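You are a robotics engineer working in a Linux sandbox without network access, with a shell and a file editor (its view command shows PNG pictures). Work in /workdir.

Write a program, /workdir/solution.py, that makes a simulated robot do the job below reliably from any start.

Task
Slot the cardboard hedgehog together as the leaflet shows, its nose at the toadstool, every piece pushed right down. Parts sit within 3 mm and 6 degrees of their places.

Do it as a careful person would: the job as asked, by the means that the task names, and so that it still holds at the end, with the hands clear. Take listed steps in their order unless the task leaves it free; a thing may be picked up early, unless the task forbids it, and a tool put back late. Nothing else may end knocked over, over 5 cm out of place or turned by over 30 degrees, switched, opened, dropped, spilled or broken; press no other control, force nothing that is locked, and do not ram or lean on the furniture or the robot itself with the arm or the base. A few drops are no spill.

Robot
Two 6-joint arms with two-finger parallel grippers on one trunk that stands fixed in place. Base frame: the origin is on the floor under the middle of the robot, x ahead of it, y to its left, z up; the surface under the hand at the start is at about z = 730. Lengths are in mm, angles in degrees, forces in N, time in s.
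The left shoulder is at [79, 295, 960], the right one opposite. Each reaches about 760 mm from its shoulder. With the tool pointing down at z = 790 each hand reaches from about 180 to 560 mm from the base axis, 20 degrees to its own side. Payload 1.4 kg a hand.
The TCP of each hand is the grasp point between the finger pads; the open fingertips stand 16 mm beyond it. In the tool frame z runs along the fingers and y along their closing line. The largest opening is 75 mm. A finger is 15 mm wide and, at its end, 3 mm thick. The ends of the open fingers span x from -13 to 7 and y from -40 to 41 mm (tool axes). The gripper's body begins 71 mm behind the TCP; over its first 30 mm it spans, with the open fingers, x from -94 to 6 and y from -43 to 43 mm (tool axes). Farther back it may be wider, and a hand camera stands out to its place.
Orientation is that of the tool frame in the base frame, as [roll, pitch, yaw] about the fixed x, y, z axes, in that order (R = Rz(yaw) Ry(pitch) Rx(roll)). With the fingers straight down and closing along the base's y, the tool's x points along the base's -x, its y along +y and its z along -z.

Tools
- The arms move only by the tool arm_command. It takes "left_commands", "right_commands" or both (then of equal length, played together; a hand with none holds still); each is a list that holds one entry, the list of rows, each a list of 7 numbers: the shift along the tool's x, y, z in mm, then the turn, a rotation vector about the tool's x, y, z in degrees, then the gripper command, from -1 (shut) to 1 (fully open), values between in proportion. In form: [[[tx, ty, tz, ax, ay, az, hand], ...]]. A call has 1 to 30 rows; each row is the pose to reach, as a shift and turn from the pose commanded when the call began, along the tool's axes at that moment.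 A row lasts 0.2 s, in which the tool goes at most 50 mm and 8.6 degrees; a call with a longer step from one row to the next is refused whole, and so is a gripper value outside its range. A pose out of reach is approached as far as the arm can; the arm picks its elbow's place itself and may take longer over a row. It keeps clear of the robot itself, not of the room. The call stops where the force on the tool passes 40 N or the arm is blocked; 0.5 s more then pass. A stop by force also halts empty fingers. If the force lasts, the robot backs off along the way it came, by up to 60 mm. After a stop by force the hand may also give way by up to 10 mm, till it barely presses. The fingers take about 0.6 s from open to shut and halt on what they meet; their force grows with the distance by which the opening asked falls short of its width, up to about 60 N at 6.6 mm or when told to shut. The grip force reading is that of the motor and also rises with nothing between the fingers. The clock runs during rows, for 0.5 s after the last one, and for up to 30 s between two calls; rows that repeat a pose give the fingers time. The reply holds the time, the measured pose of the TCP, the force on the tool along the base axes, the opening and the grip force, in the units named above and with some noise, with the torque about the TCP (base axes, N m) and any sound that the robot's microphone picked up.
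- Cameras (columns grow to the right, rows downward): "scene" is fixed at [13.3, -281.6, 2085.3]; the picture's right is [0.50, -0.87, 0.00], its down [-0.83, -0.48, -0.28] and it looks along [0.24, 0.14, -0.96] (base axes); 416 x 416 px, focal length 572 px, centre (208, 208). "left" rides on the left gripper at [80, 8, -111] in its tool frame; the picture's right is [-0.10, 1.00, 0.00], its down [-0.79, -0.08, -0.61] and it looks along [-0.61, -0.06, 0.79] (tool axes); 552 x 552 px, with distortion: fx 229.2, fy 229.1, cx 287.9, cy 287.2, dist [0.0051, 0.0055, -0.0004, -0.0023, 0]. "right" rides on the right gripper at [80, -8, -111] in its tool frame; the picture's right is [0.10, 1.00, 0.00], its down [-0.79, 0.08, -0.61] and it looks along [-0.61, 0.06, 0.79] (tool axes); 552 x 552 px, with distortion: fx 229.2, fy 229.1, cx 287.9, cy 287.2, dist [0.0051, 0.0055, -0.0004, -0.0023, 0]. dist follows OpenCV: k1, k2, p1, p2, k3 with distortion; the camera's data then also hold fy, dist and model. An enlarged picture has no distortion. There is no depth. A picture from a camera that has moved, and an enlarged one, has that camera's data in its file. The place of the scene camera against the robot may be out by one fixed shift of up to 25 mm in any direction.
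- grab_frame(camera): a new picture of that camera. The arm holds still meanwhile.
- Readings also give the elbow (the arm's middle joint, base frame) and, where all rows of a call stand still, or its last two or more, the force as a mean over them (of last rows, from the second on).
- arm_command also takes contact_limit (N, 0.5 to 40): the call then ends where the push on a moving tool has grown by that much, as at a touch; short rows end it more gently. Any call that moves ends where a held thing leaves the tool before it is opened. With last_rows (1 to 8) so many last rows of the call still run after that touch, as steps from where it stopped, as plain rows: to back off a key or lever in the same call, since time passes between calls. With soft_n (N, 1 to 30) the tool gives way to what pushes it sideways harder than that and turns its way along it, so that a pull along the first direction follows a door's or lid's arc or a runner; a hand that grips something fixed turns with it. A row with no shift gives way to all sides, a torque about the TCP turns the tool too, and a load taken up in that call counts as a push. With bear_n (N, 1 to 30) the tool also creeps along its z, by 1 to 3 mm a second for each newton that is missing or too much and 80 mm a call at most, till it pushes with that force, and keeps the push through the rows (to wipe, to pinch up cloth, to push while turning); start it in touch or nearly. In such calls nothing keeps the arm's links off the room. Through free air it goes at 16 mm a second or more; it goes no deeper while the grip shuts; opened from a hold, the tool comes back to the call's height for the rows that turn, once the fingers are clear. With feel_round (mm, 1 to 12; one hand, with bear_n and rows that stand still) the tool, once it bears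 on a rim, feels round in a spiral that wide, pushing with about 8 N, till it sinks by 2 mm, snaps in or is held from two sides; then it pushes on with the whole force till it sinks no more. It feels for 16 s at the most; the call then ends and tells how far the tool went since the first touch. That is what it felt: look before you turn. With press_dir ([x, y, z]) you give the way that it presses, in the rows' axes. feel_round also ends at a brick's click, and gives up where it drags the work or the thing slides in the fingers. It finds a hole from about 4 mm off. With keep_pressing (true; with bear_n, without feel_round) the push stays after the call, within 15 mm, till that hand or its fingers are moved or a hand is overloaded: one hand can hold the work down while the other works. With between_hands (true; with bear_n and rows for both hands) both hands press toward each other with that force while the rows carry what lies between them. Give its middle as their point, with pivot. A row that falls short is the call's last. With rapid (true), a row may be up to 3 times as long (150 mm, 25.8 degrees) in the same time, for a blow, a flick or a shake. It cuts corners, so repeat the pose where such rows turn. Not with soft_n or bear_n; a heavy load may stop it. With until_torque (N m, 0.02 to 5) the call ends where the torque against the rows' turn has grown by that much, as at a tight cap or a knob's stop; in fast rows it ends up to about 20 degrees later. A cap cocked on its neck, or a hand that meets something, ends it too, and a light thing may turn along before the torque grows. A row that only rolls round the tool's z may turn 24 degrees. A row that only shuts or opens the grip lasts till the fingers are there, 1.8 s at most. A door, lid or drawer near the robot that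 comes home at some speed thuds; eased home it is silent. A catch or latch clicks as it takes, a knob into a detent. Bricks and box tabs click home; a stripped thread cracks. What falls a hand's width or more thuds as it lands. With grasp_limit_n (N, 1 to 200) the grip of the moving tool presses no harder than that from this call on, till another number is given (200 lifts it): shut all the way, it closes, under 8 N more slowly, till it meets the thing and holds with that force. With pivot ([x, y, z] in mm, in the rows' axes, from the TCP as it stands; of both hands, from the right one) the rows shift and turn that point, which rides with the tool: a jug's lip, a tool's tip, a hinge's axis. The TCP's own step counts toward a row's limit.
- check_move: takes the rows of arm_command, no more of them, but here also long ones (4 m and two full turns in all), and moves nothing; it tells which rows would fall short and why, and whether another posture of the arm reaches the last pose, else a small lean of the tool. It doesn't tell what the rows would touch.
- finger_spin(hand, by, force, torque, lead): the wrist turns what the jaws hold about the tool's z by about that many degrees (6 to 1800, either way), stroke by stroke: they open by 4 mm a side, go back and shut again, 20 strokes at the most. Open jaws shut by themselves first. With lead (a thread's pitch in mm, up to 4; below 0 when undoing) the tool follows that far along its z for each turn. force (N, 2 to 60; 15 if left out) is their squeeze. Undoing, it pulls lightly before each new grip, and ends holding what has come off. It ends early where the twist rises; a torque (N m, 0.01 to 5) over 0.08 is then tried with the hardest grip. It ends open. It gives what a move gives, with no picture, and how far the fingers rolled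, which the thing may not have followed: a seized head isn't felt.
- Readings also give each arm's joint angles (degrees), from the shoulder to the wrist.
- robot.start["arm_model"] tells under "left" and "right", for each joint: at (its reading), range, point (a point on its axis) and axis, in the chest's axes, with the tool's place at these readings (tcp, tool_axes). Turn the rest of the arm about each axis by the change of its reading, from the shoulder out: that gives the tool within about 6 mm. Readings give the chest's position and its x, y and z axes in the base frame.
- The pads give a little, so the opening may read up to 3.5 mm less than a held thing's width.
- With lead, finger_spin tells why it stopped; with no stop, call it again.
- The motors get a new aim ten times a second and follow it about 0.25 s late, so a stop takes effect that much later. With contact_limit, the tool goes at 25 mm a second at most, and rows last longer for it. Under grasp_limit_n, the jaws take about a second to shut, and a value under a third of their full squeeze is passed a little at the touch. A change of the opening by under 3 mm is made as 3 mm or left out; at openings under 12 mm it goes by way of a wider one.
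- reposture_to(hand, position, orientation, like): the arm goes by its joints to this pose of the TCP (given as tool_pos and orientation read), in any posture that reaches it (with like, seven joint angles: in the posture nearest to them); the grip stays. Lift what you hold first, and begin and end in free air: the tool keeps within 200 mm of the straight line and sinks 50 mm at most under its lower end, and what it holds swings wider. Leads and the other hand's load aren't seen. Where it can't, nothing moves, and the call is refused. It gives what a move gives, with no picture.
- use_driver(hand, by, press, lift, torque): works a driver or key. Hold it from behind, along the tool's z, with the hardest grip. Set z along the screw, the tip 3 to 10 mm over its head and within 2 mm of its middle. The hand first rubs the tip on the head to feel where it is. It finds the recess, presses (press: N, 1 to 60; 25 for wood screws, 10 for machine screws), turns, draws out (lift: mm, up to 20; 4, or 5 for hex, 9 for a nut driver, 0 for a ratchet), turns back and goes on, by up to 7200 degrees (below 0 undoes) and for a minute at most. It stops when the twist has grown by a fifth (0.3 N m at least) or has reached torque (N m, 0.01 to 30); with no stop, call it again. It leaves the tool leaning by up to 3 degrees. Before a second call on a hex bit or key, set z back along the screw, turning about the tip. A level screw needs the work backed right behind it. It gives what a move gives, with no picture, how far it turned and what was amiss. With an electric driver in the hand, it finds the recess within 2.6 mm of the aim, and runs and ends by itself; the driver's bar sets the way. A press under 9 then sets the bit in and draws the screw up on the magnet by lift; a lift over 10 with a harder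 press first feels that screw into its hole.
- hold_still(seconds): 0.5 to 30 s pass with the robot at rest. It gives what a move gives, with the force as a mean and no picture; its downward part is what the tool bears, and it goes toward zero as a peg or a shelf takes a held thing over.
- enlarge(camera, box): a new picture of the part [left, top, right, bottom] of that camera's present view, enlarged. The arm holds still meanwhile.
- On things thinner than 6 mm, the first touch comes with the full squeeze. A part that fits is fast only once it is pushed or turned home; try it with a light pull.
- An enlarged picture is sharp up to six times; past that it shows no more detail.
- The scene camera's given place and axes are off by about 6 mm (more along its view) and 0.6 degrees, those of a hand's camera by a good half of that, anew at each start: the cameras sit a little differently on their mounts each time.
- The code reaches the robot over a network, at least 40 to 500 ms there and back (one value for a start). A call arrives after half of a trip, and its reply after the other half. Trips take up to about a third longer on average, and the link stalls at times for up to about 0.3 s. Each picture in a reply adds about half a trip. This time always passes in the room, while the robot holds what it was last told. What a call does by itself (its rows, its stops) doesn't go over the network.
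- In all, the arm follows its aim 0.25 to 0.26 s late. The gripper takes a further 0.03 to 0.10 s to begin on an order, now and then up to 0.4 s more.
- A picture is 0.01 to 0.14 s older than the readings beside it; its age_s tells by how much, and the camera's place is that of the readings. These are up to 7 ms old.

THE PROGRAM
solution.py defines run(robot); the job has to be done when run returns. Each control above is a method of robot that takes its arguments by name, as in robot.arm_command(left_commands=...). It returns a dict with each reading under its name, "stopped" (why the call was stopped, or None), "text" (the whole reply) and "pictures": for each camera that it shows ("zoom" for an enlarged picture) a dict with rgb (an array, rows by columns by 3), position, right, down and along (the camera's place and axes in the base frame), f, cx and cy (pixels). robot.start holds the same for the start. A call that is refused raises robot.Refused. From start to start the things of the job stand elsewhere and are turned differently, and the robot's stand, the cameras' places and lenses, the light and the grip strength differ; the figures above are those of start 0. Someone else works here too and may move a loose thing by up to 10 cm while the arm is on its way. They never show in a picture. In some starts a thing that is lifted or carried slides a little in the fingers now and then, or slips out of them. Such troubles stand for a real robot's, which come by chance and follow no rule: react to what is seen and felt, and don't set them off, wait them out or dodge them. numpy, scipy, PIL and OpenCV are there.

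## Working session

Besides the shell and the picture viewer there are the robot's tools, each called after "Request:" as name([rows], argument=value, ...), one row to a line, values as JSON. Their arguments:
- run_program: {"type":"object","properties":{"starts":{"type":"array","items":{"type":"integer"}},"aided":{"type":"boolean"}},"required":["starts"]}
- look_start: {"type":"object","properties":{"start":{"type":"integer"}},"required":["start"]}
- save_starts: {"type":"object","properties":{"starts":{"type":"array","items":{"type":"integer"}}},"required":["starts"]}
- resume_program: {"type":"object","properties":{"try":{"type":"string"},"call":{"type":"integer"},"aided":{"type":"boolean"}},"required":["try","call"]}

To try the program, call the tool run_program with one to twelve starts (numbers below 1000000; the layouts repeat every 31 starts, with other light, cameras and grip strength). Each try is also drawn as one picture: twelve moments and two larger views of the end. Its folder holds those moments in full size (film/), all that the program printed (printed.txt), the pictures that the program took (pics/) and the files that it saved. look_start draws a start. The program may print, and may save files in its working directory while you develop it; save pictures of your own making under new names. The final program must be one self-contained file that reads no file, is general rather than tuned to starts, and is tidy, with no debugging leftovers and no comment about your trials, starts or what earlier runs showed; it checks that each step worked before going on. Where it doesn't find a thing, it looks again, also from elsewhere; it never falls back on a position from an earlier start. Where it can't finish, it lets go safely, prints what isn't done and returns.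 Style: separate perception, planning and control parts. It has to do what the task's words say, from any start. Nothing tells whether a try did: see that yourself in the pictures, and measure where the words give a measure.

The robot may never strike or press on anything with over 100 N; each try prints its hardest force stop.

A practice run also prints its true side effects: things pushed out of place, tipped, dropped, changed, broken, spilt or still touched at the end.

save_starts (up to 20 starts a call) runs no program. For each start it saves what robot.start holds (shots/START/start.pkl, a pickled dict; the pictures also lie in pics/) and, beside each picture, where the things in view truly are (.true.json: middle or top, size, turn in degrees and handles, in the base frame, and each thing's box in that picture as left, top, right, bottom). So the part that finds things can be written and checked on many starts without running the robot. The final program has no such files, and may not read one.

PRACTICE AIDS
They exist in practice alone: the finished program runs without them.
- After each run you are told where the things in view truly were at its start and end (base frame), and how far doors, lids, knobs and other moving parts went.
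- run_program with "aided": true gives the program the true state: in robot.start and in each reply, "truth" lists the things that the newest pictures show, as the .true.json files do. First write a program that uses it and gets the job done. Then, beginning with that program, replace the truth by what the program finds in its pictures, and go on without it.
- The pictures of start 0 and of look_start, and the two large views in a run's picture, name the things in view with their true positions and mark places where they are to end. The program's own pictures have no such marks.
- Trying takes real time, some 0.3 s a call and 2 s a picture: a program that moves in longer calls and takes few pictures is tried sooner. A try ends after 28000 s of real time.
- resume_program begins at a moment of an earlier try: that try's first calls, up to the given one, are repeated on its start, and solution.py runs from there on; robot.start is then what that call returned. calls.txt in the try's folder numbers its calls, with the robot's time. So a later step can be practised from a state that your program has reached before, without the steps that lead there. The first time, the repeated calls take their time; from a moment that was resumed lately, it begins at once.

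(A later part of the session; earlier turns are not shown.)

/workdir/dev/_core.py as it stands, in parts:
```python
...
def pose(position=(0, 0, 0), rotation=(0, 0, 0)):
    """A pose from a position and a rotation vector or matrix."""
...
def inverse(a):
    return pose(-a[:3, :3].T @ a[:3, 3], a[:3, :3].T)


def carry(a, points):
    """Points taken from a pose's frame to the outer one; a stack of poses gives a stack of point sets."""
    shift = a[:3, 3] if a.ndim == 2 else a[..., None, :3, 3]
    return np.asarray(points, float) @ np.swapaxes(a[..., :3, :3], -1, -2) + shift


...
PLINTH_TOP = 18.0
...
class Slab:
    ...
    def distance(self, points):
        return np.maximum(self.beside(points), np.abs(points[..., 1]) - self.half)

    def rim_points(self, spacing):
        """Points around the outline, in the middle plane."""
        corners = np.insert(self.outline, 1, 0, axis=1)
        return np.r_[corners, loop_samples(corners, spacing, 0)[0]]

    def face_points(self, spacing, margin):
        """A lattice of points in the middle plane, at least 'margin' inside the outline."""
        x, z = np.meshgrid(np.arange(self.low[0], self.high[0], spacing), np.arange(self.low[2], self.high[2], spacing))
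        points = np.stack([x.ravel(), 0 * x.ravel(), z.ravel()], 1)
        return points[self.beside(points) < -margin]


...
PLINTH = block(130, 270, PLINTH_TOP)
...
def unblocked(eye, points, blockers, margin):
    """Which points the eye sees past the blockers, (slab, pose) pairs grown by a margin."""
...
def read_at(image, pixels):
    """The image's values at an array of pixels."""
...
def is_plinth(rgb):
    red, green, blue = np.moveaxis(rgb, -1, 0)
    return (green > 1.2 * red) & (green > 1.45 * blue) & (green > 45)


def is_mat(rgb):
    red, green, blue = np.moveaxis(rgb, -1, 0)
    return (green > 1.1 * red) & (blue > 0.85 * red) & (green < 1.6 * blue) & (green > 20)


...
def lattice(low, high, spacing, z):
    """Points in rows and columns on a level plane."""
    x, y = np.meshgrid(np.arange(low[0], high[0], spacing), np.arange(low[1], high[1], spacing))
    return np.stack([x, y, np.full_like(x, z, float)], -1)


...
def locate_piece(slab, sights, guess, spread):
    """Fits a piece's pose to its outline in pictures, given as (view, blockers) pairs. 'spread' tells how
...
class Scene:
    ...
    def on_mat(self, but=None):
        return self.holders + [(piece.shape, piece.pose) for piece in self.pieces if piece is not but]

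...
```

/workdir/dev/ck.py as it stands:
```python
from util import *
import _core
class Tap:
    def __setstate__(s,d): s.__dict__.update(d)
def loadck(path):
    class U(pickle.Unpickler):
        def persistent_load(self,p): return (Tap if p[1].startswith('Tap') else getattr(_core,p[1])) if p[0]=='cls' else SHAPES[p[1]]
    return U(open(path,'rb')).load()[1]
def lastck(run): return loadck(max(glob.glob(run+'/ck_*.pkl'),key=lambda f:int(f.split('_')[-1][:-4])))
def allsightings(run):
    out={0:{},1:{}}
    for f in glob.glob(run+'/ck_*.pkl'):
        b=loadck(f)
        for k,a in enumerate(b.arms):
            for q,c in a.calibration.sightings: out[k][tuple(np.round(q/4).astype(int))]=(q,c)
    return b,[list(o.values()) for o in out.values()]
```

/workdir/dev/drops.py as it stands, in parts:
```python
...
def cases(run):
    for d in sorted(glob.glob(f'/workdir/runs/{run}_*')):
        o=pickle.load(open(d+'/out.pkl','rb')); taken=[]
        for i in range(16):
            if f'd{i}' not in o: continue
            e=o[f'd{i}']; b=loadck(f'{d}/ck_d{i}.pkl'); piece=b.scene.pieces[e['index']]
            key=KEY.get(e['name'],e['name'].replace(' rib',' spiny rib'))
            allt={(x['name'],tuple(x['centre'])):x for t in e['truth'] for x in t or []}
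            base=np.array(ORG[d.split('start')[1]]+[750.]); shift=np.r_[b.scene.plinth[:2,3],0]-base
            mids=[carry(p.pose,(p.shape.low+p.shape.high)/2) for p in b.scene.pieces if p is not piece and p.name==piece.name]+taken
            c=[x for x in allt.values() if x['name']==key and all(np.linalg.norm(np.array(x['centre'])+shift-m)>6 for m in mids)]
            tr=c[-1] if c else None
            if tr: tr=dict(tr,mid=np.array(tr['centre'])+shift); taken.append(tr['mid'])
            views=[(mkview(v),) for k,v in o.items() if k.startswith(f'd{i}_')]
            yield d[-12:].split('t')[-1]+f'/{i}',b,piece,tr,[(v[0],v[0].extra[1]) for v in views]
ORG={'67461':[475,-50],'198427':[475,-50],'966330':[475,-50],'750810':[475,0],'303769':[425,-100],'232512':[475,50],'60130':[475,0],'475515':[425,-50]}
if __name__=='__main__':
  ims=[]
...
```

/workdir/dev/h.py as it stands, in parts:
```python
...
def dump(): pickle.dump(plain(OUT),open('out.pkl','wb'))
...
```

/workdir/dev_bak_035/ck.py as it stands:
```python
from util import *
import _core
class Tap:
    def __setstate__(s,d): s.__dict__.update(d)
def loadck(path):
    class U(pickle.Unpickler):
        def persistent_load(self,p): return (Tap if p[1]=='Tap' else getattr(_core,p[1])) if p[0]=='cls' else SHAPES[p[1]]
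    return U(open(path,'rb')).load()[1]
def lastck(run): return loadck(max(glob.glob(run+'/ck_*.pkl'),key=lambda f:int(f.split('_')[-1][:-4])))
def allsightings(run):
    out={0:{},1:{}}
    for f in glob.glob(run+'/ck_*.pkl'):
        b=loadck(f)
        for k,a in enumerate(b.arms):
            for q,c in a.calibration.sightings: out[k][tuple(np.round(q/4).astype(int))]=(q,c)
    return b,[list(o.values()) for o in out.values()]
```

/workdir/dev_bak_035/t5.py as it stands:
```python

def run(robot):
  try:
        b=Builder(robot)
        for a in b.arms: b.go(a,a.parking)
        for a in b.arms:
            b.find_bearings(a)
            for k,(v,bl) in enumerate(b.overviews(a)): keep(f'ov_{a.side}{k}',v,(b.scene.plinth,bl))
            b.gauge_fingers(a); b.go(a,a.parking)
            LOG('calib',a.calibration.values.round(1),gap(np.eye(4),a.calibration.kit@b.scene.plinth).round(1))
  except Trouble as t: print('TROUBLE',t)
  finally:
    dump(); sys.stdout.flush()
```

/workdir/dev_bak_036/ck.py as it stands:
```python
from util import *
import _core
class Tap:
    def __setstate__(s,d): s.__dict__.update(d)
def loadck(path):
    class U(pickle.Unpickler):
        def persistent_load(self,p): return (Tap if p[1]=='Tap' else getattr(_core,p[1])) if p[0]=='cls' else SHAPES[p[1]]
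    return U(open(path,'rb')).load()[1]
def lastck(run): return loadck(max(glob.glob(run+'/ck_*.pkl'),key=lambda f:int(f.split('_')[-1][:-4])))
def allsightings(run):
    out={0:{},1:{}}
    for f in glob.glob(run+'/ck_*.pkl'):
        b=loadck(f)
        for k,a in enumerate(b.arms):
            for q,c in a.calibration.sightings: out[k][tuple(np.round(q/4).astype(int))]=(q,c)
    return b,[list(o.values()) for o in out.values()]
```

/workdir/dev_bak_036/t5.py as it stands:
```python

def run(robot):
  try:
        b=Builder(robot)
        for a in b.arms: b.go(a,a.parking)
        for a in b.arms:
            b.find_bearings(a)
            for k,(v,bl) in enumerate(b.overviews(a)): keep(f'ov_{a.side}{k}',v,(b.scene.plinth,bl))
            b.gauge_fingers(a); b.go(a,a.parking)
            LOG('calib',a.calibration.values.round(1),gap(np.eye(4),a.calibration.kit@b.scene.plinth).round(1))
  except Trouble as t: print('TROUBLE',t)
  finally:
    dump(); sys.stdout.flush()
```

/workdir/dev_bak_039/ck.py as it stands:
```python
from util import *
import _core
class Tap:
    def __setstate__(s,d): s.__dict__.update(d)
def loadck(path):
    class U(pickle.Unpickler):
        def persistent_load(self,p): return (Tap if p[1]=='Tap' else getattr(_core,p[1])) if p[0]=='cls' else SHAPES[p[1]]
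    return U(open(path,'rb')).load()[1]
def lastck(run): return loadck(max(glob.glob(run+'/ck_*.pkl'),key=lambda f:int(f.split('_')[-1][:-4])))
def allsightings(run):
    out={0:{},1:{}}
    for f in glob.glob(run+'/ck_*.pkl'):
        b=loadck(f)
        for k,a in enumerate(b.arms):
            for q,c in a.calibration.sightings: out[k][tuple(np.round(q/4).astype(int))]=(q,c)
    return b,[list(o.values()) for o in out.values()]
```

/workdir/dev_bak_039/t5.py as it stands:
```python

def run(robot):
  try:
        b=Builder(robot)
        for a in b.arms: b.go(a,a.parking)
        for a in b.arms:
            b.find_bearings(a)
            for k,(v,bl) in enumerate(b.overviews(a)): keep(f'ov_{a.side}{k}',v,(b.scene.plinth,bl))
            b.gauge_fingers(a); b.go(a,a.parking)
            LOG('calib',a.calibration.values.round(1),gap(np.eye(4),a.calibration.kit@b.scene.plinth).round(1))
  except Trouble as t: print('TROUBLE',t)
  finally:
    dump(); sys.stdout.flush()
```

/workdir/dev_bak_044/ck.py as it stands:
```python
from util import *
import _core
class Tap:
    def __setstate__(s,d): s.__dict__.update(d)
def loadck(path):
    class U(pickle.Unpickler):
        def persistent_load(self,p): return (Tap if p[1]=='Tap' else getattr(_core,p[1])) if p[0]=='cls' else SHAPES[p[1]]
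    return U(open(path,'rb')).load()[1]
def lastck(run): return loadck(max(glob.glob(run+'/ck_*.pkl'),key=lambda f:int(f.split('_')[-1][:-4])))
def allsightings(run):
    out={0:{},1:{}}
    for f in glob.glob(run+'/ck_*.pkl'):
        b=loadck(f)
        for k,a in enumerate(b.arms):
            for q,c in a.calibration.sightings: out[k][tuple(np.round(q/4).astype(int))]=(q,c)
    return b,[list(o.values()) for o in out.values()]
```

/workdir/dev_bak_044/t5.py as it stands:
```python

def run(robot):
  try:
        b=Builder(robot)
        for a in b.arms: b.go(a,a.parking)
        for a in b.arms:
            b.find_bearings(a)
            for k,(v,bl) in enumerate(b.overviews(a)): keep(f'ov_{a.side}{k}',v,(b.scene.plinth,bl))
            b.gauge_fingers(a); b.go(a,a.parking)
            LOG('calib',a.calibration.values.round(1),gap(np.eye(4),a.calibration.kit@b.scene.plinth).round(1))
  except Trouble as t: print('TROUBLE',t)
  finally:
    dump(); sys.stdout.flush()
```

View /workdir/drops.png

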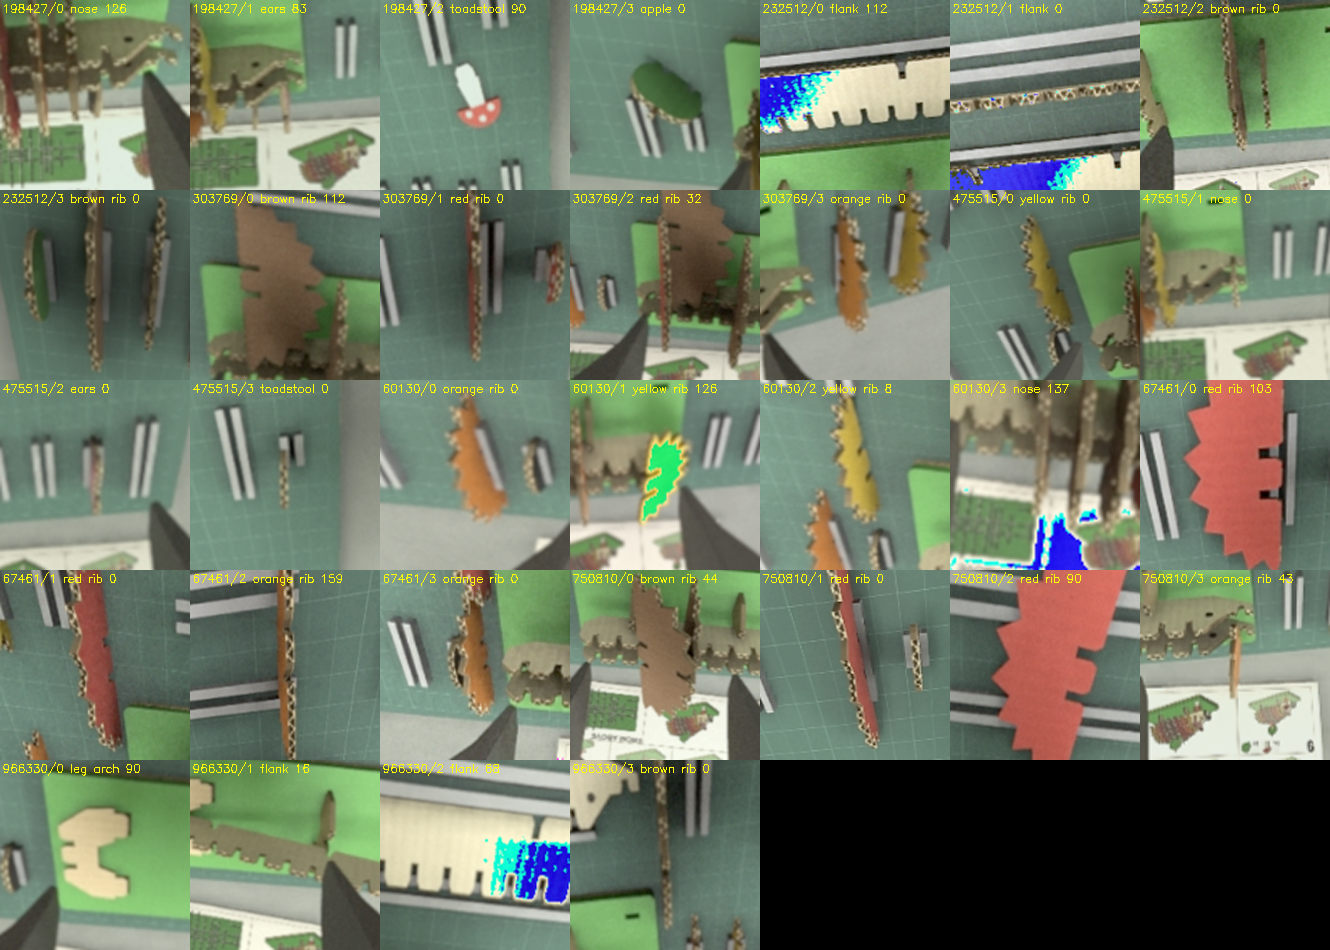

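```bash
cd /workdir
cd dev && cat > stray.py <<'E'
from drops import *
import time
from scipy.ndimage import map_coordinates
MAT = np.array([(-206, -336), (86, 336)])

def strangeness(view, blockers, plinth):
    """For the lines of sight to a lattice on the mat: 1 where something unknown hides the mat or the plinth,
    -1 where they show, and 0 where the picture doesn't tell."""
    eye, points = view.pose[:3, 3], lattice(*MAT, 2, 0)
    flat, colours = points.reshape(-1, 3), view.colours(points.reshape(-1, 3))
    on_top = carry(inverse(plinth), flat + (eye - flat) * PLINTH_TOP / eye[2])
    on_plinth = (np.abs(on_top) < PLINTH.high - (3, 3, -1)).all(1)
    telling = colours.any(1) & (on_plinth | unblocked(eye, flat, [(PLINTH, plinth)], 2.5))
    telling[telling] = unblocked(eye, flat[telling], blockers, 2.5)
    bare = np.where(on_plinth, is_plinth(colours), is_mat(colours))
    return np.float32(telling * (1 - 2 * bare)).reshape(points.shape[:2])

def strange_space(sights, plinth, known):
    cells = np.stack([lattice(*MAT, 2, z) for z in range(0, 170, 2)])
    votes = np.zeros(cells.shape[:3], np.float32)
    for view, hands in sights:
        eye, evidence = view.pose[:3, 3], np.pad(strangeness(view, known + hands, plinth), 1)
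        evidence = np.minimum(evidence, 2 * evidence)
        for layer, points in zip(votes, cells):
            below = eye + (points - eye) * eye[2] / (eye[2] - points[..., 2:])
            layer += read_at(evidence, (below[..., :2] - MAT[0]) / 2 + 1)
    return cells, votes

def find_stray(shape, sights, plinth, known):
    t=time.time()
    cells, votes = strange_space(sights, plinth, known)
    t1=time.time()
    random = np.random.default_rng(0)
    body = shape.face_points(np.sqrt(len(shape.face_points(1, 0)) / 120), 1)
    middle = body.mean(0)
    def scores(centres, turns):
        at = ((body - middle) @ np.swapaxes(turns.as_matrix(), 1, 2) + centres[:, None] - cells[0, 0, 0]) / 2
        at = np.round(at).astype(int)
        index = np.ravel_multi_index((at[..., 2], at[..., 1], at[..., 0]), votes.shape, mode="clip")
        return (votes.ravel()[index] - 5 * (at[..., 2] < 0)).mean(1)
    weight = np.maximum(votes.ravel().astype(float), 0) ** 3
    centres = cells.reshape(-1, 3)[random.choice(weight.size, 20000, p=weight / weight.sum())]
    turns = Rotation.random(len(centres), random)
    best = np.argsort(-scores(centres, turns))[:120]
    centres, turns = centres[best], turns[best]
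    size = np.linalg.norm(body - middle, axis=1).mean()
    for reach in np.geomspace(10, 0.7, 24):
        parent = np.repeat(np.arange(len(centres)), 40)
        steps = random.normal(0, reach, (len(parent), 6)) * (np.arange(len(parent)) % 40 > 0)[:, None] * (random.random((len(parent), 6)) < 0.5)
        centres, turns = centres[parent] + steps[:, :3], turns[parent] * Rotation.from_rotvec(steps[:, 3:] / size)
        s = scores(centres, turns).reshape(-1, 40)
        best = s.argmax(1) + 40 * np.arange(len(s))
        centres, turns = centres[best], turns[best]
    s = s.max(1); order = np.argsort(-s)
    places = [pose(centres[k], turns[k].as_matrix()) @ pose(-middle) for k in order]
    return places, s[order], (round(t1-t,1), round(time.time()-t1,1))

if __name__=='__main__':
  ims=[]; prev={}; res={}
  for tag,b,piece,tr,sights in cases('046'):
    extra=prev.setdefault(tag.split('/')[0],[])
    known=b.scene.on_mat(but=piece)+extra
    places,s,tm=find_stray(piece.shape,sights,b.scene.plinth,known)
    p=places[0]; sh=piece.shape; mid=(sh.low+sh.high)/2
    full=[(v,known+h+[(PLINTH,b.scene.plinth)]) for v,h in sights]
    q,shares=locate_piece(sh,full,p,[2,2,2,3,3,3])
    tilt=lambda p:round(np.degrees(np.arccos(np.clip(p[2,2],-1,1))))
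    print(tag,piece.name,s[[0,3,10]].round(1),(carry(p,mid)-tr['mid']).round(),(carry(q,mid)-tr['mid']).round(),'tilt',tr['tilt'],tilt(p),tilt(q),np.sort(shares)[-3:].round(2),tm,flush=True)
    extra.append((sh,q)); res[tag]=q
  pickle.dump(res,open('stray.pkl','wb'))
E
OMP_NUM_THREADS=1 timeout 570 python3 stray.py
```

```text
198427/0 nose [0.2 0.1 0.1] [-120. -140.   57.] [-117. -145.   59.] tilt 126 68 67 [0.1  0.19 0.2 ] (6.4, 1.1)
198427/1 ears [0.6 0.6 0.6] [  4.   3. -23.] [  3.   3. -22.] tilt 83 65 66 [0.2 0.2 0.2] (5.5, 1.0)
198427/2 toadstool [6.7 6.7 6.7] [5. 2. 0.] [ 1. -1. -0.] tilt 90 95 86 [0.34 0.35 0.47] (4.6, 0.9)
198427/3 apple [6.7 6.7 6.6] [ -0.  -1. -14.] [  1.  -0. -11.] tilt 0 164 175 [0.4  0.41 0.46] (4.7, 1.1)
232512/0 flank [8.7 8.7 8.6] [-2.  1.  2.] [-0. -0.  2.] tilt 112 27 34 [0.   0.08 0.09] (4.9, 1.2)
232512/1 flank [8.8 8.8 8.8] [  2.   1. -10.] [0. 0. 3.] tilt 0 9 2 [0.38 0.61 0.63] (4.5, 1.1)
232512/2 brown rib [6.3 6.3 6.3] [-2.  0. -6.] [-1. -0.  2.] tilt 0 2 1 [0.62 0.63 0.67] (4.5, 1.0)
232512/3 brown rib [3.5 3.5 3.4] [4. 1. 2.] [1. 1. 0.] tilt 0 5 1 [0.61 0.61 0.73] (4.4, 1.9)
303769/0 brown rib [6.5 6.4 6.4] [-11.  -8.  -9.] [-15.  -7.  -5.] tilt 112 31 30 [0.07 0.08 0.13] (4.9, 0.9)
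303769/1 red rib [4.5 3.5 3.2] [ 7. -2. -7.] [ 1. -0. -1.] tilt 0 2 1 [0.77 0.84 0.92] (5.0, 1.1)
303769/2 red rib [3.6 3.6 3.5] [-29.   4. -46.] [-26.   7. -45.] tilt 32 121 122 [0.12 0.12 0.14] (6.1, 1.1)
303769/3 orange rib [6.5 6.5 6.3] [-103. -306.  -13.] [-102. -306.  -16.] tilt 0 120 118 [0.09 0.1  0.2 ] (5.2, 0.9)
475515/0 yellow rib [8.7 8.7 8.7] [-1. -0. -6.] [-0. -1.  0.] tilt 0 6 2 [0.45 0.53 0.59] (6.0, 0.9)
475515/1 nose [0.9 0.9 0.8] [-11.  -7.  13.] [-9. -5. 11.] tilt 0 117 120 [0.11 0.24 0.25] (5.7, 1.3)
475515/2 ears [2.2 2.2 2.1] [5. 1. 8.] [5. 3. 5.] tilt 0 164 162 [0.32 0.41 0.43] (4.7, 1.2)
475515/3 toadstool [2.5 2.4 2.4] [ 3. -1. -4.] [ 1. -1. -2.] tilt 0 4 7 [0.1  0.48 0.74] (5.8, 1.8)
60130/0 orange rib [3.5 3.5 3.4] [-15.  -4.   3.] [-14.  -3.   3.] tilt 0 23 20 [0.28 0.31 0.31] (5.1, 1.5)
60130/1 yellow rib [0.8 0.5 0.5] [  38. -317.  -43.] [  38. -317.  -43.] tilt 126 59 59 [0. 0. 0.] (5.3, 0.9)
60130/2 yellow rib [8.9 8.9 8.8] [ 3.  1. -7.] [-0. -0.  0.] tilt 8 7 8 [0.52 0.58 0.63] (4.5, 1.0)
60130/3 nose [0.4 0.3 0.3] [-161.  152.   83.] [-160.  152.   85.] tilt 137 76 74 [0.   0.09 0.15] (5.5, 1.1)
67461/0 red rib [5.7 5.6 5.5] [11. -3.  9.] [11. -2.  1.] tilt 103 45 43 [0.09 0.13 0.43] (4.4, 0.9)
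67461/1 red rib [7.9 7.9 7.8] [ 3.  0. -6.] [ 0.  0. -0.] tilt 0 4 1 [0.65 0.71 0.83] (4.4, 1.0)
67461/2 orange rib [5.4 5.4 5.3] [1. 3. 6.] [-0. -0.  1.] tilt 159 160 159 [0.7  0.72 0.93] (4.3, 1.1)
67461/3 orange rib [4.9 4.9 4.9] [ 4.  2. -7.] [-0.  0.  0.] tilt 0 2 2 [0.48 0.48 0.75] (4.8, 1.2)
750810/0 brown rib [0.8 0.7 0.6] [ -4.   7. -43.] [ -4.   8. -40.] tilt 44 47 52 [0.18 0.24 0.51] (6.3, 0.9)
750810/1 red rib [3.  3.  2.9] [13. -0.  3.] [11. -1. -0.] tilt 0 20 19 [0.27 0.31 0.46] (4.9, 1.0)
750810/2 red rib [6.  6.  5.9] [-102.   17.   -2.] [-102.   17.   -2.] tilt 90 166 166 [0. 0. 0.] (4.7, 1.0)
750810/3 orange rib [6.7 6.6 6.6] [-192. -139.  -67.] [-194. -140.  -63.] tilt 43 81 82 [0.03 0.03 0.1 ] (5.0, 0.9)
966330/0 leg arch [9.7 9.7 9.7] [-1. -0.  2.] [0. 0. 0.] tilt 90 90 89 [0.98 1.   1.  ] (4.9, 1.0)
966330/1 flank [5.7 5.6 5.6] [ 2. 11. -7.] [ 4. 12. -8.] tilt 16 115 111 [0.   0.04 0.08] (4.9, 1.3)
966330/2 flank [6.2 5.9 5.8] [-5.  3.  3.] [-4.  1.  3.] tilt 68 5 5 [0.06 0.09 0.13] (5.9, 1.4)
966330/3 brown rib [7.2 7.2 7.2] [ 1. -1. -6.] [ 0. -1.  1.] tilt 0 4 1 [0.62 0.69 0.7 ] (4.9, 1.2)
```

```bash
cd /workdir/dev && cat > stray.py <<'E'
from drops import *
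import time, multiprocessing as mp
MAT = np.array([(-206, -336), (86, 336)])

def strangeness(view, blockers, plinth):
    eye, points = view.pose[:3, 3], lattice(*MAT, 2, 0)
    flat, colours = points.reshape(-1, 3), view.colours(points.reshape(-1, 3))
    on_top = carry(inverse(plinth), flat + (eye - flat) * PLINTH_TOP / eye[2])
    on_plinth = (np.abs(on_top) < PLINTH.high - (3, 3, -1)).all(1)
    telling = colours.any(1) & (on_plinth | unblocked(eye, flat, [(PLINTH, plinth)], 2.5))
    telling[telling] = unblocked(eye, flat[telling], blockers, 2.5)
    bare = np.where(on_plinth, is_plinth(colours), is_mat(colours))
    return np.pad(np.float32(telling * (1 - 2.5 * bare)).reshape(points.shape[:2]), 1)

def find_stray(shape, sights, plinth, known):
    t=time.time()
    maps = [(view.pose[:3, 3].astype(np.float32), strangeness(view, known + hands, plinth)) for view, hands in sights]
    t1=time.time()
    def evidence(points):
        points = points.astype(np.float32)
        return [read_at(image, ((eye[:2] + (points[..., :2] - eye[:2]) * (eye[2] / (eye[2] - points[..., 2:]))) - np.float32(MAT[0] - 2)) / 2) for eye, image in maps]
    random = np.random.default_rng(0)
    body = shape.face_points(np.sqrt(len(shape.face_points(1, 0)) / 70), 0.5)
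    middle = body.mean(0)
    def scores(centres, turns):
        turns = turns.as_matrix()
        points = (body - middle) @ np.swapaxes(turns, 1, 2) + centres[:, None]
        rays = np.array([eye for eye, _ in maps])[:, None] - centres
        slants = np.abs((rays * turns[..., 1]).sum(-1)) / np.linalg.norm(rays, axis=-1)
        return (np.mean(evidence(points), -1) * (slants + 0.15)).sum(0) - 0.2 * np.maximum(-points[..., 2].min(1), 0)
    cells = np.concatenate([lattice(*MAT, 5, z) for z in range(2, 150, 5)]).reshape(-1, 3)
    weight = np.maximum(np.sum(evidence(cells), 0), 0).astype(float) ** 2
    centres = cells[random.choice(len(cells), 10000, p=weight / weight.sum())]
    turns = Rotation.random(len(centres), random)
    best = np.argsort(-scores(centres, turns))[:100]
    centres, turns = centres[best], turns[best]
    size = np.linalg.norm(body - middle, axis=1).mean()
    for reach in np.geomspace(12, 0.7, 24):
        parent = np.repeat(np.arange(len(centres)), 30)
        steps = random.normal(0, reach, (len(parent), 6)) * (np.arange(len(parent)) % 30 > 0)[:, None] * (random.random((len(parent), 6)) < 0.5)
        centres, turns = centres[parent] + steps[:, :3], turns[parent] * Rotation.from_rotvec(steps[:, 3:] / size)
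        s = scores(centres, turns).reshape(-1, 30)
        best = s.argmax(1) + 30 * np.arange(len(s))
        centres, turns = centres[best], turns[best]
    s = s.max(1); order = np.argsort(-s)
    places = [pose(centres[k], turns[k].as_matrix()) @ pose(-middle) for k in order]
    return places, s[order], (round(t1-t,1), round(time.time()-t1,1))
def apart(shape,a,b):
    r=shape.rim_points(10)
    return np.abs(shape.distance(carry(inverse(b)@a,r))+shape.half).mean()
def one(group):
  extra=[]; out=[]
  for tag,b,piece,tr,sights in group:
    known=b.scene.on_mat(but=piece)+extra
    places,s,tm=find_stray(piece.shape,sights,b.scene.plinth,known)
    sh=piece.shape; mid=(sh.low+sh.high)/2
    full=[(v,known+h+[(PLINTH,b.scene.plinth)]) for v,h in sights]
    pick=[]
    for k,p in enumerate(places):
        if len(pick)<5 and all(apart(sh,p,places[j])>3.5 for j in pick): pick.append(k)
    t=time.time()
    fits=[locate_piece(sh,full,places[k],[2,2,2,3,3,3]) for k in pick]
    q3=[np.sort(f[1])[-4:].mean() for f in fits]
    p=places[0]; q,shares=fits[int(np.argmax(q3))]
    tilt=lambda p:round(np.degrees(np.arccos(np.clip(p[2,2],-1,1))))
    print(tag,piece.name,s[pick].round(1),np.round(q3,2),(carry(p,mid)-tr['mid']).round(),(carry(q,mid)-tr['mid']).round(),'tilt',tr['tilt'],tilt(p),tilt(q),tm,round(time.time()-t),flush=True)
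    extra.append((sh,q)); out.append((tag,q))
  return out
if __name__=='__main__':
  cv2.setNumThreads(0)
  allc=list(cases('046')); G=[allc[k:k+4] for k in range(0,32,4)]
  def job(k): return one(G[k])
  with mp.Pool(2) as p: res=dict(sum(p.map(job,range(8),1),[]))
  pickle.dump(res,open('stray.pkl','wb'))
E
OMP_NUM_THREADS=1 timeout 575 python3 stray.py | sort
```

```text
(no output)
```

```bash
cd /workdir/dev && pkill -f stray.py; sed -i 's/^  cv2.setNumThreads(0)$//; s/^import time, multiprocessing as mp/import time, multiprocessing as mp; cv2.setNumThreads(0)/' stray.py && python3 - <<'E'
s=open('stray.py').read()
s=s[:s.index("  def job(k)")]+"""  res=dict(sum([one(G[int(k)]) for k in sys.argv[1]],[]))
  pickle.dump(res,open(f'stray{sys.argv[1]}.pkl','wb'))
"""
open('stray.py','w').write(s)
E
export OMP_NUM_THREADS=1 OPENBLAS_NUM_THREADS=1; (timeout 400 python3 stray.py 0123 > s1.txt 2>&1 &) ; sleep 3; timeout 400 python3 stray.py 4567 > s2.txt 2>&1; sleep 15; cat s1.txt s2.txt
```

```text
bash: 12451 Killed                     timeout 400 python3 stray.py 4567 > s2.txt 2>&1
```

```bash
cd /workdir/dev && pkill -f stray.py; python3 - <<'E'
s=open('stray.py').read()
s=s[:s.index("if __name__")]+"""if __name__=='__main__':
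  res={}
  for k in sys.argv[1]: res.update(one(cases('046_start'+sorted(ORG)[int(k)])))
  pickle.dump(res,open(f'stray{sys.argv[1]}.pkl','wb'))
"""
open('stray.py','w').write(s)
E
sed -i "s#runs/{run}_\*#runs/{run}*#" drops.py
export OMP_NUM_THREADS=1 OPENBLAS_NUM_THREADS=1; (timeout 500 python3 stray.py 0123 > s1.txt 2>&1 &) ; timeout 500 python3 stray.py 4567 > s2.txt 2>&1; sleep 15; cat s1.txt s2.txt
```

```text
198427/0 nose [0. 0. 0. 0. 0.] [0.1  0.21 0.   0.23 0.22] [-140. -147.   73.] [-123. -145.   57.] tilt 126 93 149 (3.3, 2.1) 1
198427/1 ears [0.2 0.2 0.2 0.1 0.1] [0.25 0.25 0.22 0.26 0.25] [ -1.   1. -22.] [  5.   5. -11.] tilt 83 57 130 (4.0, 2.1) 2
198427/2 toadstool [6.2 3.9 3.4 3.4 3.3] [0.58 0.28 0.3  0.22 0.28] [ 1. -2.  2.] [ 1. -0.  1.] tilt 90 82 88 (3.3, 2.1) 2
198427/3 apple [4.4 4.4 4.2 4.2 4.2] [0.4  0.72 0.42 0.46 0.47] [-0. -3. -7.] [1. 1. 0.] tilt 0 128 1 (3.0, 3.3) 2
232512/0 flank [6.8 6.8 6.7 6.7 6.6] [0.12 0.97 0.97 0.36 0.25] [ 8. 10. -8.] [ 1. -0.  0.] tilt 112 88 111 (4.9, 3.6) 4
232512/1 flank [4.8 4.7 4.6 4.5 4.3] [0.6  0.6  0.52 0.19 0.23] [ 1.  1. -5.] [3. 0. 2.] tilt 0 16 6 (3.7, 2.9) 6
232512/2 brown rib [3.2 3.1 3.1 2.9 2.7] [0.65 0.18 0.26 0.27 0.16] [-2. -1. -5.] [-1. -0.  1.] tilt 0 3 1 (4.7, 3.5) 2
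232512/3 brown rib [2.1 1.8 1.8 1.7 1.7] [0.53 0.13 0.18 0.3  0.3 ] [2. 0. 1.] [ 2. -2.  0.] tilt 0 5 4 (2.9, 2.4) 3
303769/0 brown rib [5.7 5.6 5.6 5.5 5.5] [0.91 0.91 0.91 0.91 0.91] [-2. -5.  4.] [ 1. -0. -0.] tilt 112 104 111 (3.9, 2.0) 3
303769/1 red rib [2.5 2.4 2.  2.  1.9] [0.83 0.82 0.16 0.19 0.18] [ 6.  0. -7.] [ 1. -0. -1.] tilt 0 9 1 (3.8, 4.5) 2
303769/2 red rib [0.7 0.7 0.7 0.7 0.6] [0.25 0.36 0.31 0.2  0.34] [-15.  -8. -22.] [-10.  -3.  -6.] tilt 32 53 44 (5.4, 3.7) 5
303769/3 orange rib [4.8 4.8 4.7 4.7 4.7] [0.37 0.39 0.34 0.27 0.48] [ -76. -297.  -26.] [ -86. -294.  -11.] tilt 0 113 107 (4.4, 2.7) 4
475515/0 yellow rib [5.1 4.2 4.1 4.1 4. ] [0.47 0.19 0.17 0.17 0.2 ] [ 1. -0. -5.] [-0. -1.  0.] tilt 0 9 4 (3.2, 3.8) 3
475515/1 nose [0.3 0.3 0.3 0.3 0.3] [0.59 0.32 0.43 0.3  0.21] [-2. -0. -2.] [ 3.  0. -1.] tilt 0 45 45 (3.9, 2.5) 2
475515/2 ears [1.1 1.1 1.1 1.1 1.1] [0.29 0.31 0.72 0.66 0.69] [-2.  1.  8.] [-1.  2.  0.] tilt 0 173 3 (3.7, 2.6) 2
475515/3 toadstool [1.1 1.  0.9 0.9 0.8] [0.42 0.45 0.44 0.2  0.3 ] [ 1. -1. -4.] [ 2.  2. -0.] tilt 0 13 5 (3.5, 2.6) 1
60130/0 orange rib [1.9 1.9 1.8 1.8 1.8] [0.64 0.21 0.63 0.59 0.65] [-3. -1. -5.] [ 1. -2. -1.] tilt 0 10 3 (5.0, 2.4) 2
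60130/1 yellow rib [0.2 0.1 0.  0.  0. ] [0.25 0.12 0.14 0.07 0.14] [   8. -324.  -52.] [   1. -327.  -48.] tilt 126 6 7 (3.3, 2.3) 2
60130/2 yellow rib [5.3 5.2 5.  4.5 4.5] [0.55 0.55 0.34 0.15 0.15] [-0. -1. -8.] [-0. -1.  0.] tilt 8 11 8 (3.0, 2.2) 2
60130/3 nose [0.1 0.1 0.1 0.1 0.1] [0.05 0.13 0.2  0.25 0.29] [-158.  147.   81.] [-130.  168.   74.] tilt 137 35 98 (3.8, 3.5) 1
67461/0 red rib [5.5 5.5 5.5 5.4 5.4] [0.88 0.88 0.88 0.51 0.88] [ 4. -2. -2.] [ 0. -1.  0.] tilt 103 97 103 (5.9, 2.1) 3
67461/1 red rib [4.5 4.1 3.6 3.5 3.5] [0.72 0.24 0.18 0.2  0.2 ] [ 2. -1. -7.] [ 0. -0. -0.] tilt 0 8 0 (4.8, 4.0) 3
67461/2 orange rib [2.9 2.8 2.8 2.7 2.6] [0.74 0.74 0.6  0.43 0.62] [-2. -1.  2.] [-0. -0.  1.] tilt 159 160 159 (4.9, 2.3) 2
67461/3 orange rib [2.2 2.1 2.  1.9 1.9] [0.52 0.57 0.19 0.49 0.45] [ 4.  1. -6.] [-1.  0.  1.] tilt 0 6 2 (3.6, 2.7) 2
750810/0 brown rib [0.7 0.7 0.6 0.6 0.6] [0.15 0.41 0.25 0.14 0.63] [-17.   3.  13.] [ 1.  2. -2.] tilt 44 89 49 (5.1, 2.7) 3
750810/1 red rib [1.8 1.7 1.7 1.7 1.6] [0.87 0.54 0.61 0.63 0.22] [ 3. -0. -3.] [ 0.  0. -1.] tilt 0 8 0 (3.5, 2.7) 3
750810/2 red rib [5.  4.9 4.9 4.8 4.8] [0.95 0.94 0.94 0.94 0.94] [ 4.  4. -6.] [ 1. -0.  0.] tilt 90 93 90 (3.3, 3.2) 3
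750810/3 orange rib [0.9 0.9 0.9 0.9 0.9] [0.33 0.31 0.24 0.27 0.31] [-8.  4. -3.] [-3.  4. -5.] tilt 43 49 51 (5.7, 2.6) 2
966330/0 leg arch [8.3 4.4 4.3 4.3 4.2] [0.99 0.21 0.24 0.23 0.2 ] [ 1.  2. -0.] [0. 0. 0.] tilt 90 85 89 (4.1, 1.9) 2
966330/1 flank [3.6 3.5 3.5 3.4 3.4] [0.33 0.34 0.37 0.37 0.29] [  8.   2. -13.] [ 20.   6. -20.] tilt 16 53 79 (4.6, 2.1) 6
966330/2 flank [6.9 6.8 6.7 6.7 6.7] [0.29 0.14 0.37 0.39 0.94] [ -4. -18.  -7.] [0. 0. 1.] tilt 68 100 70 (3.2, 1.8) 4
966330/3 brown rib [3.9 3.8 2.9 2.8 2.8] [0.61 0.6  0.18 0.21 0.16] [ 1.  1. -7.] [ 0. -0.  1.] tilt 0 6 1 (4.0, 2.0) 2
```

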